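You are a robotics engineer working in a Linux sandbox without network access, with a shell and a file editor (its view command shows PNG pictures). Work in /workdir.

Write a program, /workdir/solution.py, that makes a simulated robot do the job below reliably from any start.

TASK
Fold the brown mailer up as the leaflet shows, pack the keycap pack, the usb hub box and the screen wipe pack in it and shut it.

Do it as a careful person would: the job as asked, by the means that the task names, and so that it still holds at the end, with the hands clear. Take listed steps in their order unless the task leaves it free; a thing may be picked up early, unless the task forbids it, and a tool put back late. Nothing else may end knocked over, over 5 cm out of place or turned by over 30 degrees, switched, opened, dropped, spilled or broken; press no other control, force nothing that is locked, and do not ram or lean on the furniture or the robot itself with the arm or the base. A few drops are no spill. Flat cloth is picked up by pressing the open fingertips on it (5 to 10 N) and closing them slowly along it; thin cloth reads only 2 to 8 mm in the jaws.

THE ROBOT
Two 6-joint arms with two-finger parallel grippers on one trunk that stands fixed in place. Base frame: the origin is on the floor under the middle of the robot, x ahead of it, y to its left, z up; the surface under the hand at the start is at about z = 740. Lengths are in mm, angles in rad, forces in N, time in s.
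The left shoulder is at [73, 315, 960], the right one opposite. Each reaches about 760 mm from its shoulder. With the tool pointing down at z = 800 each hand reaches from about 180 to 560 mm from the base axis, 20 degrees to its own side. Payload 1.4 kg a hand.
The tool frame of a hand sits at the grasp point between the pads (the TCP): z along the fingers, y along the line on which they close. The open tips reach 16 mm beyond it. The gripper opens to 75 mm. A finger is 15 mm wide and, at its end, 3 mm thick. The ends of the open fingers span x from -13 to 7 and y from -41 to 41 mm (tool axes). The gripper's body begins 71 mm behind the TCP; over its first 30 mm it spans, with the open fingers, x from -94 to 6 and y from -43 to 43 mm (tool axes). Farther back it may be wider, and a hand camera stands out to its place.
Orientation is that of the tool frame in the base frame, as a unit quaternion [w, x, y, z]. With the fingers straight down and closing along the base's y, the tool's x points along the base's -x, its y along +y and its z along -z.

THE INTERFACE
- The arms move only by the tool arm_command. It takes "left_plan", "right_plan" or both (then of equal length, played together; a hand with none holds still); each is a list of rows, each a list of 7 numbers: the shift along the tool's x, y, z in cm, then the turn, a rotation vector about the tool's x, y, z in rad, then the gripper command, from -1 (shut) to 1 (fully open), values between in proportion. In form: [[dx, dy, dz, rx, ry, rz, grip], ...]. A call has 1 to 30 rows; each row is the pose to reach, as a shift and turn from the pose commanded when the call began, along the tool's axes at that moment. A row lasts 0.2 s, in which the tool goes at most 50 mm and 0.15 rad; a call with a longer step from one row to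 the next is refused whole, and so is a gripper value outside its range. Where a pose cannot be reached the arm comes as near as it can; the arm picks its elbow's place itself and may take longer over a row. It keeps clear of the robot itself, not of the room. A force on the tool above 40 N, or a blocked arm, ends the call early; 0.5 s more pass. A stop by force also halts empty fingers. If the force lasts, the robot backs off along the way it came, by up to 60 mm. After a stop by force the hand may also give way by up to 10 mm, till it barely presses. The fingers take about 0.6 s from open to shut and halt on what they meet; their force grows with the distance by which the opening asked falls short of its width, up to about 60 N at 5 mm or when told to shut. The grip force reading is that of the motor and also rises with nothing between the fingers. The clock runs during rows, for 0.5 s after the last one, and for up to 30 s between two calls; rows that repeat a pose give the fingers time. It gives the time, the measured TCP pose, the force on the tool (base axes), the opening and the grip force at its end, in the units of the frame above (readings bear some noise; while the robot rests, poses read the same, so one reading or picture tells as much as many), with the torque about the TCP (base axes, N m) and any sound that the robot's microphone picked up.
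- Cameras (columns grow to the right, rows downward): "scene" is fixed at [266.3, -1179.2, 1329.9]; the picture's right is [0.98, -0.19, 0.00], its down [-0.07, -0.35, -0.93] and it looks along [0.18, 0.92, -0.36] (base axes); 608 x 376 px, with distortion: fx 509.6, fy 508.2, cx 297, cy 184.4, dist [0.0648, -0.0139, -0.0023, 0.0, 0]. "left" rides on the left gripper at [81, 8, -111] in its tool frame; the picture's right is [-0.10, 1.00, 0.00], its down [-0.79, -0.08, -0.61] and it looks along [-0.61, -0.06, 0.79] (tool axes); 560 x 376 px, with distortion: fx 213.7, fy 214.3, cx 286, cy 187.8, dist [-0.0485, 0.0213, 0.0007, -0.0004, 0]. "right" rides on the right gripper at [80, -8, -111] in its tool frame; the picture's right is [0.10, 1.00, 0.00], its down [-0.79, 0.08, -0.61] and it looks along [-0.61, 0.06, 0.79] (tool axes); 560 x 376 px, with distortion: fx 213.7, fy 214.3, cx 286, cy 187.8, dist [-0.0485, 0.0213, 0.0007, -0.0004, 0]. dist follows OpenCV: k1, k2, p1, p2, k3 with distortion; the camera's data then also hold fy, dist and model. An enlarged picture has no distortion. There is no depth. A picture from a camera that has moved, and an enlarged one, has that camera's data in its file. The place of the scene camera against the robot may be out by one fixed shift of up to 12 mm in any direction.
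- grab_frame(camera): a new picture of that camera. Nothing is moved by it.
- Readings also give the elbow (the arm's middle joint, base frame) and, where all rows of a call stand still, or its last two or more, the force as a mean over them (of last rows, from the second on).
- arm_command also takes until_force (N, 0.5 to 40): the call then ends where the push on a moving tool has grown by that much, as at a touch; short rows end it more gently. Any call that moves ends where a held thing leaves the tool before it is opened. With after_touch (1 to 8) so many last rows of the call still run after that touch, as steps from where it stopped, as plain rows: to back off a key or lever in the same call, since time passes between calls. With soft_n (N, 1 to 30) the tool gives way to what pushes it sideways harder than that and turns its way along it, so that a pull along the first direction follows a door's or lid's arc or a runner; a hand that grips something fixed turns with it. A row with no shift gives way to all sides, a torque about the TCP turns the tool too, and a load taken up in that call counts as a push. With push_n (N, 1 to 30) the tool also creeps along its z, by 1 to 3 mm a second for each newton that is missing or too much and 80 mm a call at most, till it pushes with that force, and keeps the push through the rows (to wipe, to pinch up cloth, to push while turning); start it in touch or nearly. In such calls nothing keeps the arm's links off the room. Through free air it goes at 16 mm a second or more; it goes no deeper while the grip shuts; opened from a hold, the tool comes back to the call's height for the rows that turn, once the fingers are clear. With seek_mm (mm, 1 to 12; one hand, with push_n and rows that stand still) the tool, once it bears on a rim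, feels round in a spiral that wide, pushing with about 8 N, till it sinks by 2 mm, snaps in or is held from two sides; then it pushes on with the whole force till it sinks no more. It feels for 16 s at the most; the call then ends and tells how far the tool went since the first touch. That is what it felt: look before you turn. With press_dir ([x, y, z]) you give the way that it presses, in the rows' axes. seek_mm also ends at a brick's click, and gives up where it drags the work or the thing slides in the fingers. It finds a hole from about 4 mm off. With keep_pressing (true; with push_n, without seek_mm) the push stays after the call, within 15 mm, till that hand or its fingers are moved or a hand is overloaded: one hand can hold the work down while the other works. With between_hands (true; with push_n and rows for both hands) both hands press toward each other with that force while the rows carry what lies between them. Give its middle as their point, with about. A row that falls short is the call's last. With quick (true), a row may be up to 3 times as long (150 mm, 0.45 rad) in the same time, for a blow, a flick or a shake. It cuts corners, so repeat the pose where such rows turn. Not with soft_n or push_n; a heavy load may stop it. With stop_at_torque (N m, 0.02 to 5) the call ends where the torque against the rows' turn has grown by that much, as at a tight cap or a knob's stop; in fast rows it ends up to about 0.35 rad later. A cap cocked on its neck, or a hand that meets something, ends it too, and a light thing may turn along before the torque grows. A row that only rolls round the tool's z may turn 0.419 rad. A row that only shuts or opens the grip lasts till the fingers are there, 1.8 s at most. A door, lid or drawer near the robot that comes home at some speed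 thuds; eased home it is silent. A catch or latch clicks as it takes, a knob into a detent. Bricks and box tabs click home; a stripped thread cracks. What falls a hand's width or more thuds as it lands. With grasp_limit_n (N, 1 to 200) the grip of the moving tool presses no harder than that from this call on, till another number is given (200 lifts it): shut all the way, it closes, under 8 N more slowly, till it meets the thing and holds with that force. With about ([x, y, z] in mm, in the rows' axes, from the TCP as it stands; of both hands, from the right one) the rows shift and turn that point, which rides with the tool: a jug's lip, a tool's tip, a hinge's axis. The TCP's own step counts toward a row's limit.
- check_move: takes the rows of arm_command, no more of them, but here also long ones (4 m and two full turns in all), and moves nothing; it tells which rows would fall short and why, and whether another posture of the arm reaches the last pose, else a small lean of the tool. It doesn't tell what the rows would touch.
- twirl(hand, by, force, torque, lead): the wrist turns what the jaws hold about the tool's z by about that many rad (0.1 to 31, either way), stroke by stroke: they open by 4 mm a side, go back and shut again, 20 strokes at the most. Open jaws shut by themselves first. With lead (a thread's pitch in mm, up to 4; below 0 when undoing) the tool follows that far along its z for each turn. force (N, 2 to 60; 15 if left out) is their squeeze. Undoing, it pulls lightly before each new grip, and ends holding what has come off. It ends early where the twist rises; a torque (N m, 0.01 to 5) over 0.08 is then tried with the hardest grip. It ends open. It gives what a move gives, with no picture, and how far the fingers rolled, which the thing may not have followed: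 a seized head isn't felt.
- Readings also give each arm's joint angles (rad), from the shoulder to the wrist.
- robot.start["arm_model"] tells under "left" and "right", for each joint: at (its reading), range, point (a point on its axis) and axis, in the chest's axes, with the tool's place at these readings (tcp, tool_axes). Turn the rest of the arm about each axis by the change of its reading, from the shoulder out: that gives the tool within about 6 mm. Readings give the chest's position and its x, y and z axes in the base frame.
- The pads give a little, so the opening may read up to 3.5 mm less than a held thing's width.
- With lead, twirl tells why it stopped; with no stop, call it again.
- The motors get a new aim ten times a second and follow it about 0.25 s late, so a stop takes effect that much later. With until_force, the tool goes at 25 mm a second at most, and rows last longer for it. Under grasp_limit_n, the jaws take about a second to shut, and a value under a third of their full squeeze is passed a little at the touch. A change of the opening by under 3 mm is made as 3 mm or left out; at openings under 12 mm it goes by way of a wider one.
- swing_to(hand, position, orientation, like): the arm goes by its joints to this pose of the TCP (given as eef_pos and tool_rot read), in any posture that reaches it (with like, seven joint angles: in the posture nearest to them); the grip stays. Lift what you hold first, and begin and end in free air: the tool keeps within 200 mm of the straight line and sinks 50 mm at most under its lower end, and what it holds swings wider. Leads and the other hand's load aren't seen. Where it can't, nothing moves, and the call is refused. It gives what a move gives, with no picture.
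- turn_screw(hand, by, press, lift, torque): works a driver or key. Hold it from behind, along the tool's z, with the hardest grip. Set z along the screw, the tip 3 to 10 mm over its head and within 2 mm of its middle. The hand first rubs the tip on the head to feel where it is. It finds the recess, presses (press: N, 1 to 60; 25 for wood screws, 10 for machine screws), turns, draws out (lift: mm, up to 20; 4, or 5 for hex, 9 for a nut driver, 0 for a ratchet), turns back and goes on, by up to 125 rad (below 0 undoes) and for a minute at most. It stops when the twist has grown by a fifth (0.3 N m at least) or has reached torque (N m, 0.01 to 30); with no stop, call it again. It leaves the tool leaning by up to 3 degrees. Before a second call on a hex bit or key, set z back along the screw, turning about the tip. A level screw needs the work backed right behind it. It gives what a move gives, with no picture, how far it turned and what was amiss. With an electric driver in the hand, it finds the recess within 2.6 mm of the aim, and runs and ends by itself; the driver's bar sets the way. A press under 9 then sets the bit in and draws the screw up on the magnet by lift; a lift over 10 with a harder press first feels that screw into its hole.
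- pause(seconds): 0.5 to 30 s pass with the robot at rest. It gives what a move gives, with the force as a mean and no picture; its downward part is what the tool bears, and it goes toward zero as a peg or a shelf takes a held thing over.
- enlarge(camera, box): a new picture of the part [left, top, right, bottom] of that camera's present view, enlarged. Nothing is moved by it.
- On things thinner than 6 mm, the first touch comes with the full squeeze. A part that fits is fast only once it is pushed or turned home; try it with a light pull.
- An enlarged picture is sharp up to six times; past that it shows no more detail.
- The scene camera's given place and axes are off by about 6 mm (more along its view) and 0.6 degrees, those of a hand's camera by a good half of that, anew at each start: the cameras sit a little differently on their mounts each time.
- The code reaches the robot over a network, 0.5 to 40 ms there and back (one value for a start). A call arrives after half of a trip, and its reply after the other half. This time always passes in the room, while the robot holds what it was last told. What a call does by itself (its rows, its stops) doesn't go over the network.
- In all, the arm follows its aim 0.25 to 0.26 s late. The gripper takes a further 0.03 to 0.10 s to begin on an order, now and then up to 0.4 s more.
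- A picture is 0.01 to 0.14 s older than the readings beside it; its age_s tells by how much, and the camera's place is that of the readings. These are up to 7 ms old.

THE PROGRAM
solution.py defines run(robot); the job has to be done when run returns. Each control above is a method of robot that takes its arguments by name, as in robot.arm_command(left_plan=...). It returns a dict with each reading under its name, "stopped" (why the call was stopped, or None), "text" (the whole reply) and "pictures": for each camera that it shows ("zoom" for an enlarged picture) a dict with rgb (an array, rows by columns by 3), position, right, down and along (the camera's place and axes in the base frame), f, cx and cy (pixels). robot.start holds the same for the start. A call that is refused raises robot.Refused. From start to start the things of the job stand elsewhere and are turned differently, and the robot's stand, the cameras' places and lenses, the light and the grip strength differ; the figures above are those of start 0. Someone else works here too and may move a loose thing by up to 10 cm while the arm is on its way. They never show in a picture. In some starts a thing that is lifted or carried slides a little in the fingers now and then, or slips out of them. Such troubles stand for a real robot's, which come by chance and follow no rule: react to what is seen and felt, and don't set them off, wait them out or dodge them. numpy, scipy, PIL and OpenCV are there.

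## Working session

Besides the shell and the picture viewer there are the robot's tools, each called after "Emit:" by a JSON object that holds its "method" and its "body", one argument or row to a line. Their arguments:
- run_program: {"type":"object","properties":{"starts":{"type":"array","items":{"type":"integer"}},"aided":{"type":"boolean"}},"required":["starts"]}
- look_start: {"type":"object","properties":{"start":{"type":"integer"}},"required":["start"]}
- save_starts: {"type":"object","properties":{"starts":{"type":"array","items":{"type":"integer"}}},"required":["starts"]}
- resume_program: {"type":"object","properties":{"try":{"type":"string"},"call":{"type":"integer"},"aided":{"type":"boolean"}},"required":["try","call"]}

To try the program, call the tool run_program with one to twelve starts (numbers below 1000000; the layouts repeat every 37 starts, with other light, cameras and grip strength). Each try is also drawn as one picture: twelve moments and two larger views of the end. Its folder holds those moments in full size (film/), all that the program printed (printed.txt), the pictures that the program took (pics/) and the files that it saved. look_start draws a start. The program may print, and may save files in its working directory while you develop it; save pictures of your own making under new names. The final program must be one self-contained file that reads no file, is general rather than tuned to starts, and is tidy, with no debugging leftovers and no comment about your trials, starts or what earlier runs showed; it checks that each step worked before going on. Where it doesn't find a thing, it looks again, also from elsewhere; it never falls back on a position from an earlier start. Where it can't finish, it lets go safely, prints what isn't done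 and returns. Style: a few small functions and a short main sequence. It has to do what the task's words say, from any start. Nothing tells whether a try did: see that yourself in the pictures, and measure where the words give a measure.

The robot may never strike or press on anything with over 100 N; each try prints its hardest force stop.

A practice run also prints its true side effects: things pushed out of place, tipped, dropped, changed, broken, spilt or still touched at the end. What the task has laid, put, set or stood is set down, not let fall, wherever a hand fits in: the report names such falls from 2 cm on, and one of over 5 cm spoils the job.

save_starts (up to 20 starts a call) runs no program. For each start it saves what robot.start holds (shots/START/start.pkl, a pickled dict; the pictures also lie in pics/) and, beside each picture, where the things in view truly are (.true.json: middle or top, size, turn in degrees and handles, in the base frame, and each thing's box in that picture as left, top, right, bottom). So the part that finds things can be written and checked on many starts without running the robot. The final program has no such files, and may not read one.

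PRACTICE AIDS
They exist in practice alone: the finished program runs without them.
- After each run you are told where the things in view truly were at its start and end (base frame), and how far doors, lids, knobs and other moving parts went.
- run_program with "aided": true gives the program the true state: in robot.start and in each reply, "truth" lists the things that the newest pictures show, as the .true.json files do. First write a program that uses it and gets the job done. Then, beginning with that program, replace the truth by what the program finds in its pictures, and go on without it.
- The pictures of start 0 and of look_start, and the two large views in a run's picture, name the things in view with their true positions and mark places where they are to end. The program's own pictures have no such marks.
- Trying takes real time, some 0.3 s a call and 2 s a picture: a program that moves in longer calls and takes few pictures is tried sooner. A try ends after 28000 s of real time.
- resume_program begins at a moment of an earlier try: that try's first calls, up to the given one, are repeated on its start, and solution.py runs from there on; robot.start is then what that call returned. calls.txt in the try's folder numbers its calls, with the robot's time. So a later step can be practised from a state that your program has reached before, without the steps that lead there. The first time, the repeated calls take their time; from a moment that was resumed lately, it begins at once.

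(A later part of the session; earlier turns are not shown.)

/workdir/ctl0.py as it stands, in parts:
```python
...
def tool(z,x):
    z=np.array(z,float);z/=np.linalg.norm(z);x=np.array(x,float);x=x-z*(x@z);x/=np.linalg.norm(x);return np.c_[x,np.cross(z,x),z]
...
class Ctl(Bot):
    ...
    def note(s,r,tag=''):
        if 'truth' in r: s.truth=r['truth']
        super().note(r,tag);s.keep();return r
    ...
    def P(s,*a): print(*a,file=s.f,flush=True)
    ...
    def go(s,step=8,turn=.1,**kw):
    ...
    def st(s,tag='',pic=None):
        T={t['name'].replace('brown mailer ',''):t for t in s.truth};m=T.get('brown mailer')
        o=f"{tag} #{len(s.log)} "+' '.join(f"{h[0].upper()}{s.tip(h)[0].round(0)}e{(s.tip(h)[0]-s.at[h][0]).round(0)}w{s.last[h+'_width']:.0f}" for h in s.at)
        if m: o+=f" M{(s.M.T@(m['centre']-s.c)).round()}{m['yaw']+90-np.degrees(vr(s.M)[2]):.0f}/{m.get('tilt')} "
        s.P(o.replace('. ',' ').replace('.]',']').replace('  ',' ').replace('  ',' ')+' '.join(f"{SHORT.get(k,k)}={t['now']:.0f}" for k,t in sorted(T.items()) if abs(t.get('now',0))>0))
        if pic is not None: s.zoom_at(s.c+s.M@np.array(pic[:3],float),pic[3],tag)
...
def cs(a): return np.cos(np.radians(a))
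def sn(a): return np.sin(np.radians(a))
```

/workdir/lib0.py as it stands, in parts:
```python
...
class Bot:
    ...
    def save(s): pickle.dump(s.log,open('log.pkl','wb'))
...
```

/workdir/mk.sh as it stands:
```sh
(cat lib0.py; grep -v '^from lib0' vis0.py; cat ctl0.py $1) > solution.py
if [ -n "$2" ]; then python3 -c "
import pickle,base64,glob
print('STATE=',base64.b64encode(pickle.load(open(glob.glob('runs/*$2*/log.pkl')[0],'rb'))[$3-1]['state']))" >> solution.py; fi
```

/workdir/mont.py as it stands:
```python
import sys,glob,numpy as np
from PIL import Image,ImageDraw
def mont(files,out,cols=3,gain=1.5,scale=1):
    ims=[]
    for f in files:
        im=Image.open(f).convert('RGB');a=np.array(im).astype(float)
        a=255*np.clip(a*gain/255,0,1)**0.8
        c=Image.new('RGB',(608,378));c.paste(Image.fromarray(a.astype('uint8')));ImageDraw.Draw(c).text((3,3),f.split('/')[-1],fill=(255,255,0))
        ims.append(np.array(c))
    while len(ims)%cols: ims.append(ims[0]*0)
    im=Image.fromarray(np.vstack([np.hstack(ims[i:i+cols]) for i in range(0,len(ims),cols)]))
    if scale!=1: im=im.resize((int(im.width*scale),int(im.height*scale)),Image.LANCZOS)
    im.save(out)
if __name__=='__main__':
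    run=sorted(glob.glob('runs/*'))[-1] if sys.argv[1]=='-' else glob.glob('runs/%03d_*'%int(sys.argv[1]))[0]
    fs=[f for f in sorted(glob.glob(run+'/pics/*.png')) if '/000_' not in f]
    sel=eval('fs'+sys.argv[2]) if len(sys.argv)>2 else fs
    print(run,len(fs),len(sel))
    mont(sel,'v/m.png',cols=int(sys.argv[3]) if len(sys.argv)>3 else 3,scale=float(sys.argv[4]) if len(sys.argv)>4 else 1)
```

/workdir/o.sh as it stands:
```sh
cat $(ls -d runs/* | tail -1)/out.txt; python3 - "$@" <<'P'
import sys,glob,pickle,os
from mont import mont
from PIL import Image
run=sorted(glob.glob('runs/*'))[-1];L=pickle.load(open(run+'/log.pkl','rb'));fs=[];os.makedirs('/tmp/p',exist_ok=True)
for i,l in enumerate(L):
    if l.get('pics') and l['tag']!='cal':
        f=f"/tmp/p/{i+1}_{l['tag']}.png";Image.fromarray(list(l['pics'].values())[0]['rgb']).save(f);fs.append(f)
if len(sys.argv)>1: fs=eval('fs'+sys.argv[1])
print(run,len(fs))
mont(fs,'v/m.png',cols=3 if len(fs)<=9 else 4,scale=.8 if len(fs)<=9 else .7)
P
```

View /workdir/v/m.png

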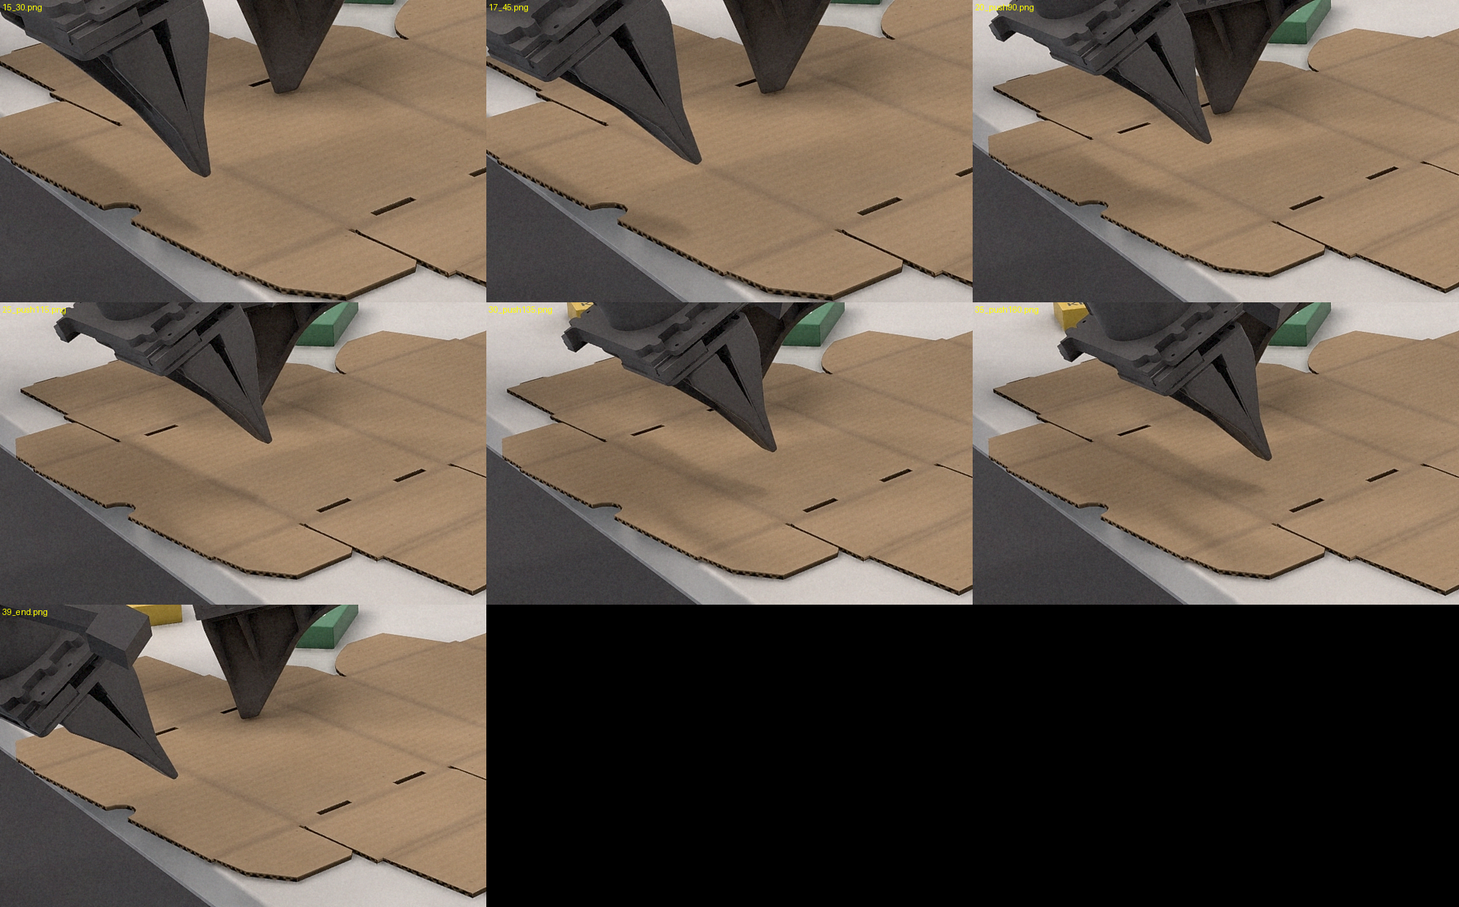

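```bash
cd /workdir && cat > e7.py <<'E'
def run(robot):
    b=Ctl(robot)
    try:
        RL=tool([0,-.6,-1],[-1,0,0])
        b.go(left=[([0,50,25],),([15,60,25],tool([0,-.5,-1],[0,1,0]),70),([15,60,4],),([15,60,4],None,None,[0,0,-10])])
        RR=lambda l:tool([0,sn(l),-cs(l)],[-1,0,0])
        b.go(right=[([0,-238,25],RR(0),0)],step=12)
        b.go(right=[([0,-231,1],),([0,-231,1],None,None,[0,0,-2]),([0,-226,1],None,None,[0,2,-2]),([0,-226,1],None,None,[0,4,-2]),([0,-226,1],None,None,[0,4,-1])],step=4);b.st('in')
        b.go(right=([0,-225,3],None,None,[0,4,0]),step=1);b.st('  up')
        b.go(right=([0,-224,15],None,None,[0,4,0]),step=3);b.st('  up')
        b.go(right=([0,-218,35],None,None,[0,3,0]),step=3);b.st('  up')
        b.go(right=([0,-205,45],RR(15),None,[0,2,0]),step=3);b.st('  up',[0,-150,40,90])
        b.go(right=([0,-185,45],RR(30),None,[0,2,0]),step=3);b.st('  up',[0,-150,40,90])
        b.go(right=([0,-160,40],RR(35),None,[0,1,0]),step=3);b.st('  up',[0,-150,40,90])
        b.go(right=([0,-135,35],RR(40),None,[0,1,0]),step=3);b.st('  up',[0,-150,40,90])
        pt=lambda a,r:[0,-96-r*cs(a),1+r*sn(a)]
        for A in(60,90,115,135):
            b.go(right=[(pt(a,48),RR(40)) for a in np.arange(45,A+1,5)],step=5);b.st(f'push{A}',[0,-100,50,110]);b.P(b.last['right_contact_force'],b.last['right_wrist_torque'])
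            b.go(right=[(pt(a,48),RR(40)) for a in np.arange(A,44,-10)]+[([0,-200,25],)],step=8);b.st('rel')
            for t in(2,20): b.note(robot.pause(seconds=t));b.st('wait')
        b.st('end',[0,-100,50,110])
    finally: b.save()
E
sh mk.sh e7.py 009 8
```

```text
(no output)
```

Emit:
{"method": "resume_program", "body": {
  "try": "009_start14",
  "call": 8,
  "aided": true
}}

```text
start 14: the program ran to its end; ended at 161 s after 36 calls; force stops 0; side effects: parcel is still touched; picture: runs/012_start14/film.png
truly, at the start (base frame, mm): brown mailer middle [391.0, -1.0, 741.0], turned -85.0 degrees; keycap pack middle [450.0, 319.0, 749.0], turned -15.0 degrees; brown mailer inside top [395.0, -1.0, 743.0], turned -85.0 degrees; usb hub box middle [552.0, 203.0, 749.0], turned -135.0 degrees; screen wipe pack middle [459.0, -332.0, 748.0], turned -82.0 degrees; brown mailer right front ear middle [314.0, -123.0, 741.0], turned to -0.0 degrees (shut 90.0, open 0.0); brown mailer right outer wall middle [402.0, -126.0, 741.0], turned to -0.0 degrees (shut 90.0, open 0.0); brown mailer front wall middle [304.0, -9.0, 741.0], turned to -0.0 degrees (shut 90.0, open 0.0); brown mailer right wall top middle [404.0, -161.0, 741.0], turned to 0.0 degrees (shut 90.0, open 0.0); brown mailer right inner wall middle [407.0, -195.0, 741.0], turned to 0.0 degrees (shut 90.0, open 0.0); brown mailer right back ear middle [487.0, -109.0, 741.0], turned to 0.0 degrees (shut 90.0, open 0.0); brown mailer back wall middle [479.0, 6.0, 741.0], turned to -0.0 degrees (shut 90.0, open 0.0); brown mailer left front ear middle [295.0, 106.0, 741.0], turned to -0.0 degrees (shut 90.0, open 0.0); brown mailer left outer wall middle [381.0, 123.0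, 741.0], turned to -0.0 degrees (shut 90.0, open 0.0); brown mailer right lid wing middle [574.0, -92.0, 741.0], turned to 0.0 degrees (shut 90.0, open 0.0); brown mailer left wall top middle [378.0, 158.0, 741.0], turned to 0.0 degrees (shut 90.0, open 0.0)
truly, at the end (base frame, mm): brown mailer middle [391.0, -2.0, 741.0], turned -85.0 degrees; keycap pack middle [450.0, 319.0, 749.0], turned -15.0 degrees; brown mailer inside top [395.0, -1.0, 743.0], turned -85.0 degrees; usb hub box middle [552.0, 203.0, 749.0], turned -135.0 degrees; screen wipe pack middle [459.0, -332.0, 748.0], turned -82.0 degrees; brown mailer right inner wall middle [407.0, -195.0, 742.0], turned to -0.3 degrees (shut 90.0, open 0.0); brown mailer left outer wall middle [381.0, 123.0, 742.0], turned to 0.0 degrees (shut 90.0, open 0.0); brown mailer right wall top middle [404.0, -161.0, 742.0], turned to -0.4 degrees (shut 90.0, open 0.0); brown mailer left back ear middle [468.0, 120.0, 742.0], turned to 0.0 degrees (shut 90.0, open 0.0); brown mailer left wall top middle [378.0, 158.0, 742.0], turned to -0.0 degrees (shut 90.0, open 0.0); brown mailer right outer wall middle [402.0, -126.0, 742.0], turned to 0.4 degrees (shut 90.0, open 0.0); brown mailer back wall middle [479.0, 6.0, 741.0], turned to 0.0 degrees (shut 90.0, open 0.0); brown mailer left front ear middle [296.0, 106.0, 742.0], turned to 0.0 degrees (shut 90.0, open 0.0); brown mailer front wall middle [304.0, -9.0, 741.0], turned to -0.0 degrees (shut 90.0, open 0.0); brown mailer left inner wall middle [376.0, 192.0, 742.0], turned to -0.0 degrees (shut 90.0, open 0.0); brown mailer right front ear middle [314.0, -123.0, 742.0], turned to -0.0 degrees (shut 90.0, open 0.0)
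truly, parts that move: brown mailer right front ear turns from 90 (shut) to 0 (open) degrees: -0 at the start, -0 to -0 on the way, -0 at the end; brown mailer right outer wall turns from 90 (shut) to 0 (open) degrees: -0 at the start, -0 to 7.6 on the way, 0.4 at the end; brown mailer front wall turns from 90 (shut) to 0 (open) degrees: -0 at the start, -0 to -0 on the way, -0 at the end; brown mailer right wall top turns from 90 (shut) to 0 (open) degrees: 0 at the start, -0.4 to 7.5 on the way, -0.4 at the end; brown mailer right inner wall turns from 90 (shut) to 0 (open) degrees: 0 at the start, -0.3 to 6.9 on the way, -0.3 at the end; brown mailer right back ear turns from 90 (shut) to 0 (open) degrees: 0 at the start, 0 to 0 on the way, -0 at the end; brown mailer back wall turns from 90 (shut) to 0 (open) degrees: -0 at the start, -0 to -0 on the way, 0 at the end; brown mailer left front ear turns from 90 (shut) to 0 (open) degrees: -0 at the start, -0 to -0 on the way, 0 at the end
```

```bash
cd /workdir && sh o.sh | sed 's/L\[.*R\[/R[/'
```

```text
in #11 R[ -1 -226 1]e[-1 0 0]w0 M[-0 0 1]0/0 
 up #12 R[ -0 -223 3]e[-0 2 0]w0 M[-0 0 1]0/0 ro=0 rt=0
 up #13 R[ 1 -222 15]e[1 2 0]w0 M[-0 0 1]0/0 ri=3 ro=3 rt=3
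 up #14 R[ -0 -218 34]e[-0 -0 -1]w0 M[-0 0 1]0/0 ri=7 ro=8 rt=8
 up #15 R[ 2 -204 46]e[2 1 1]w0 M[-0 0 1]0/0 ri=-0 ro=0 rt=-0
 up #17 R[ 0 -177 49]e[0 8 4]w0 M[-0 0 1]0/0 ri=-0 ro=0 rt=-0
 up #19 R[ 1 -156 42]e[1 4 2]w0 M[-0 0 1]0/0 ri=-0 ro=0 rt=-0
 up #21 R[ -2 -131 36]e[-2 4 1]w0 M[-0 0 1]0/0 ri=-0 ro=0 rt=-0
push60 #23 R[ -4 -118 42]e[-4 2 -1]w0 M[-0 0 1]0/0 ri=-0 ro=0 rt=-0
[6.5, -0.9, -4.2] [0.07, 0.06, 0.08]
rel #25 R[ -1 -201 24]e[-1 -1 -1]w0 M[-0 0 1]0/0 ri=-0 ro=0 rt=-0
wait #26 R[ -1 -202 24]e[-1 -2 -1]w0 M[-0 0 1]0/0 ri=-0 ro=0 rt=-0
wait #27 R[ -1 -202 24]e[-1 -2 -1]w0 M[-0 0 1]0/0 ri=-0 ro=0 rt=-0
push90 #28 R[ -2 -96 48]e[-2 -0 -1]w0 M[-0 0 1]0/0 ri=-0 ro=0 rt=-0
[6.4, 0.5, -2.8] [0.07, 0.03, 0.05]
rel #30 R[ 0 -200 25]e[ 0 -0 -0]w0 M[-0 0 1]0/0 ri=-0 ro=0 rt=-0
wait #31 R[ -1 -201 24]e[-1 -1 -1]w0 M[-0 0 1]0/0 ri=-0 ro=0 rt=-0
wait #32 R[ -1 -201 24]e[-1 -1 -1]w0 M[-0 0 1]0/0 ri=-0 ro=0 rt=-0
push115 #33 R[ -0 -76 44]e[-0 -0 -0]w0 M[-0 0 1]0/0 ri=-0 ro=0 rt=-0
[1.2, -1.2, 3.6] [0.05, 0.11, 0.05]
rel #35 R[ -1 -201 24]e[-1 -1 -1]w0 M[-0 0 1]0/0 ri=-0 ro=0 rt=-0
wait #36 R[ -1 -201 24]e[-1 -1 -1]w0 M[-0 0 1]0/0 ri=-0 ro=0 rt=-0
wait #37 R[ -1 -201 24]e[-1 -1 -1]w0 M[-0 0 1]0/0 ri=-0 ro=0 rt=-0
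push135 #39 R[ -3 -64 32]e[-3 -2 -3]w0 M[-0 0 1]0/0 ri=-0 ro=0 rt=-0
[-1.7, -2.4, 3.6] [0.05, 0.11, 0.04]
rel #41 R[ -0 -200 25]e[-0 0 0]w0 M[-0 0 1]0/0 ri=-0 ro=0 rt=-0
wait #42 R[ -1 -200 25]e[-1 0 0]w0 M[-0 0 1]0/0 ri=-0 ro=0 rt=-0
wait #43 R[ -1 -200 25]e[-1 0 0]w0 M[-0 -1 1]0/0 ri=-0 ro=0 rt=-0
end #43 R[ -1 -200 25]e[-1 0 0]w0 M[-0 -1 1]0/0 ri=-0 ro=0 rt=-0
runs/012_start14 9
```

View /workdir/v/m.png

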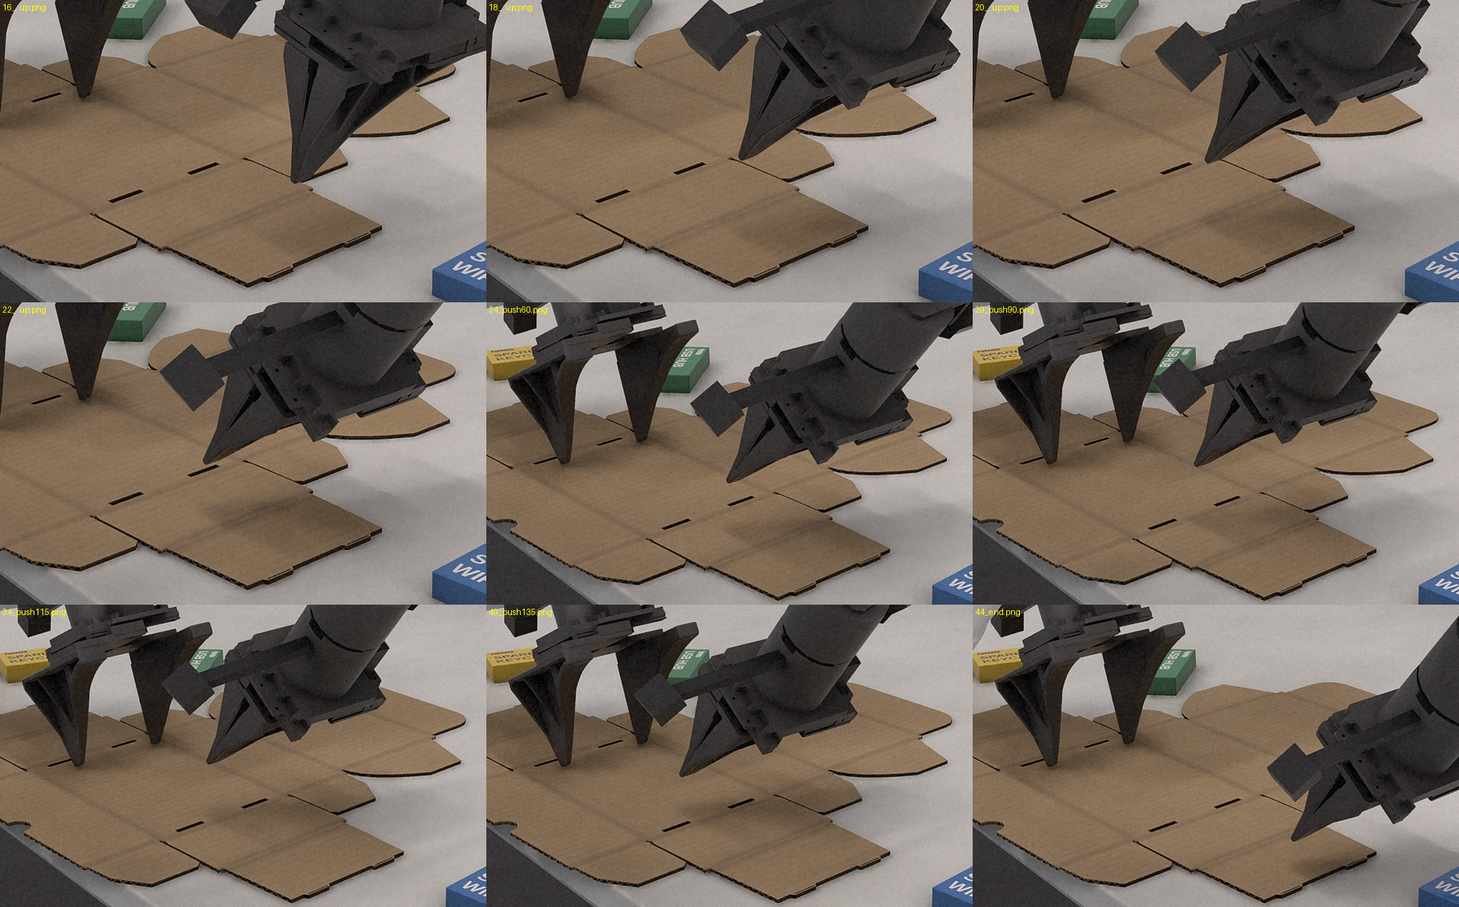

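```bash
cd /workdir && ls && cat lib0.py
```

```text
ctl0.py
e1.py
e2.py
e3.py
e4.py
e5.py
e6.py
e7.py
f1.py
g1.py
g2.py
g3.py
g4.py
g5.py
geo0.py
k0.py
k1.py
lib0.py
mk.sh
mont.py
o.sh
pics
runs
shots
solution.py
start0
summ.py
v
vis0.py
import numpy as np, pickle, time, cv2
from scipy.spatial.transform import Rotation as Rot, Slerp
from PIL import Image
np.set_printoptions(precision=2,suppress=True,linewidth=200)
def q2R(q): return Rot.from_quat([q[1],q[2],q[3],q[0]]).as_matrix()
def R2q(R):
    q=Rot.from_matrix(R).as_quat(); return [float(q[3]),float(q[0]),float(q[1]),float(q[2])]
def rv(v): return Rot.from_rotvec(v).as_matrix()
def vr(R): return Rot.from_matrix(R).as_rotvec()
def Rx(d): return rv([np.radians(d),0,0])
def Ry(d): return rv([0,np.radians(d),0])
def Rz(d): return rv([0,0,np.radians(d)])
DOWN=np.diag([-1.,1,-1])
class Bot:
    def __init__(s,robot):
        s.r=robot; s.last=robot.start; s.log=[]
        s.cmd={h:[np.array(robot.start[h+'_eef_pos'],float),q2R(robot.start[h+'_tool_rot']),robot.start[h+'_width']] for h in('left','right')}
    def pose(s,h): return np.array(s.last[h+'_eef_pos']),q2R(s.last[h+'_tool_rot'])
    def note(s,r,tag=''):
        if 'left_eef_pos' in r: s.last=r
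        s.log.append(dict(tag=tag,cmd=pickle.loads(pickle.dumps(s.cmd)),read={k:v for k,v in s.last.items() if k not in('pictures','text','truth')},truth=r.get('truth'),pics=r.get('pictures')))
        return r
    def show(s,h,tag=''):
        p,R=s.pose(h);c=s.cmd[h]
        print(tag,h[0],'t%.1f'%s.last['t'],'cmd',c[0],'err',p-c[0],'rot',np.degrees(vr(R@c[1].T)),'F',s.last[h+'_contact_force'],'w',s.last[h+'_width'],s.last['stopped'] or '')
    def move(s,speed=30,turn=0.13,hold=0,**kw):
        tg={h:kw.pop(h) for h in('left','right') if h in kw}
        n=1
        for h,(p,R,w) in tg.items():
            n=max(n,np.linalg.norm(p-s.cmd[h][0])/speed,np.linalg.norm(vr(R@s.cmd[h][1].T))/turn)
        n=int(np.ceil(n));paths={}
        for h,(p,R,w) in tg.items():
            p0,R0,w0=s.cmd[h];d=vr(R@R0.T)
            paths[h]=[(p0+(np.array(p)-p0)*k/n,rv(d*k/n)@R0,w) for k in list(range(1,n+1))+[n]*hold]
        return s.play(paths,**kw)
    def play(s,paths,**kw):
        n=len(list(paths.values())[0])
        for i in range(0,n,30):
            a={}
            for h,P in paths.items():
                p0,R0,_=s.cmd[h]
                a[h+'_plan']=[[*map(float,R0.T@(p-p0)/10),*map(float,vr(R0.T@R)),float(np.clip(w/37.5-1,-1,1))] for p,R,w in P[i:i+30]]
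            r=s.r.arm_command(**a,**kw)
            for h,P in paths.items(): s.cmd[h]=list(P[i:i+30][-1])
            s.note(r,'move')
            if r['stopped']: print('STOP',r['stopped']);break
        return r
    def swing(s,h,p,R):
        r=s.r.swing_to(hand=h,position=[float(x) for x in p],orientation=R2q(R))
        s.cmd[h][0]=np.array(p,float);s.cmd[h][1]=R
        return s.note(r,'swing')
    def grab(s,c,tag=''): return s.note(s.r.grab_frame(camera=c),tag)['pictures'][c]
    def zoom(s,c,box,tag=''): return s.note(s.r.enlarge(camera=c,box=[int(b) for b in box]),tag)['pictures']['zoom']
    def zoom_at(s,P,half,tag=''):
        c=s.scene;d=np.array(P)-c['position'];z=d@c['along']
        x=c['cx']+c['f']*(d@c['right'])/z;y=c['cy']+c['f']*(d@c['down'])/z;h=c['f']*half/z
        return s.zoom('scene',[max(0,x-1.6*h),max(0,y-h),min(608,x+1.6*h),min(376,y+h)],tag)
    def save(s): pickle.dump(s.log,open('log.pkl','wb'))
SIDE={'left':1,'right':-1}
TOOL0=np.array([[0,0,1.],[0,1,0],[-1,0,0]])
L1,L2,A2=264.,np.hypot(245,60),np.arctan2(60,245)
def rx(a): return rv([a,0,0])
def ry(a): return rv([0,a,0])
def rz(a): return rv([0,0,a])
def to_a(h,q):
    s=SIDE[h]; return np.array([-s*q[0],q[1],q[3]-np.pi/2,q[4],s*(q[5]-np.pi/2),-s*q[6]])
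def to_q(h,a):
    s=SIDE[h]; return [float(x) for x in(-s*a[0],a[1],0,a[2]+np.pi/2,a[3],s*a[4]+np.pi/2,-s*a[5])]
def chain(h,a):
    p=np.array([60,300.*SIDE[h],960]);R=np.eye(3);P=[];A=[]
    for ang,ax,off in zip(a,(2,1,1,1,2,0),([20,0,0],[0,0,264],[245,0,60],[74,0,0],[0,0,0],[166.3,0,-44])):
        P.append(p);A.append(R[:,ax]);R=R@rv(np.eye(3)[ax]*ang);p=p+R@off
    return p,R@TOOL0,np.array(P),np.array(A)
def fk(h,a): return chain(h,a)[:2]
def jac(h,a):
    p,R,P,A=chain(h,a); return np.vstack([np.cross(A,p-P).T,A.T])
LO=np.array([-2.58,-1.535,0.035-np.pi/2,-1.535,-1.535,-2.059]);HI=np.array([2.58,2.059,3.054-np.pi/2,1.535,1.535,2.059])
def ik(h,p,R):
    W=p-166.3*R[:,2]-44*R[:,0]-[60,300*SIDE[h],960]
    a0=np.arctan2(W[1],W[0]);M=rz(-a0)@R@TOOL0.T
    pitch=np.arctan2(-M[2,0],M[0,0]);a4=np.arcsin(np.clip(M[1,0],-1,1));a5=np.arctan2(-M[1,2],M[1,1])
    if pitch<-np.pi/2: pitch+=2*np.pi
    r=np.hypot(W[0],W[1])-20-74*np.cos(pitch);z=W[2]+74*np.sin(pitch);d=np.hypot(r,z)
    if d>L1+L2: return None
    a1=np.arctan2(r,z)-np.arccos((L1**2+d*d-L2**2)/(2*L1*d))
    a2=np.pi/2+A2-np.arccos((L1**2+L2**2-d*d)/(2*L1*L2))
    return np.array([a0,a1,a2,pitch-a1-a2,a4,a5])
def margin(h,p,R):
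    a=ik(h,p,R)
    if a is None: return -9
    return min(np.min(a-LO),np.min(HI-a),a[2]-(A2-np.pi/2)-0.25)
```

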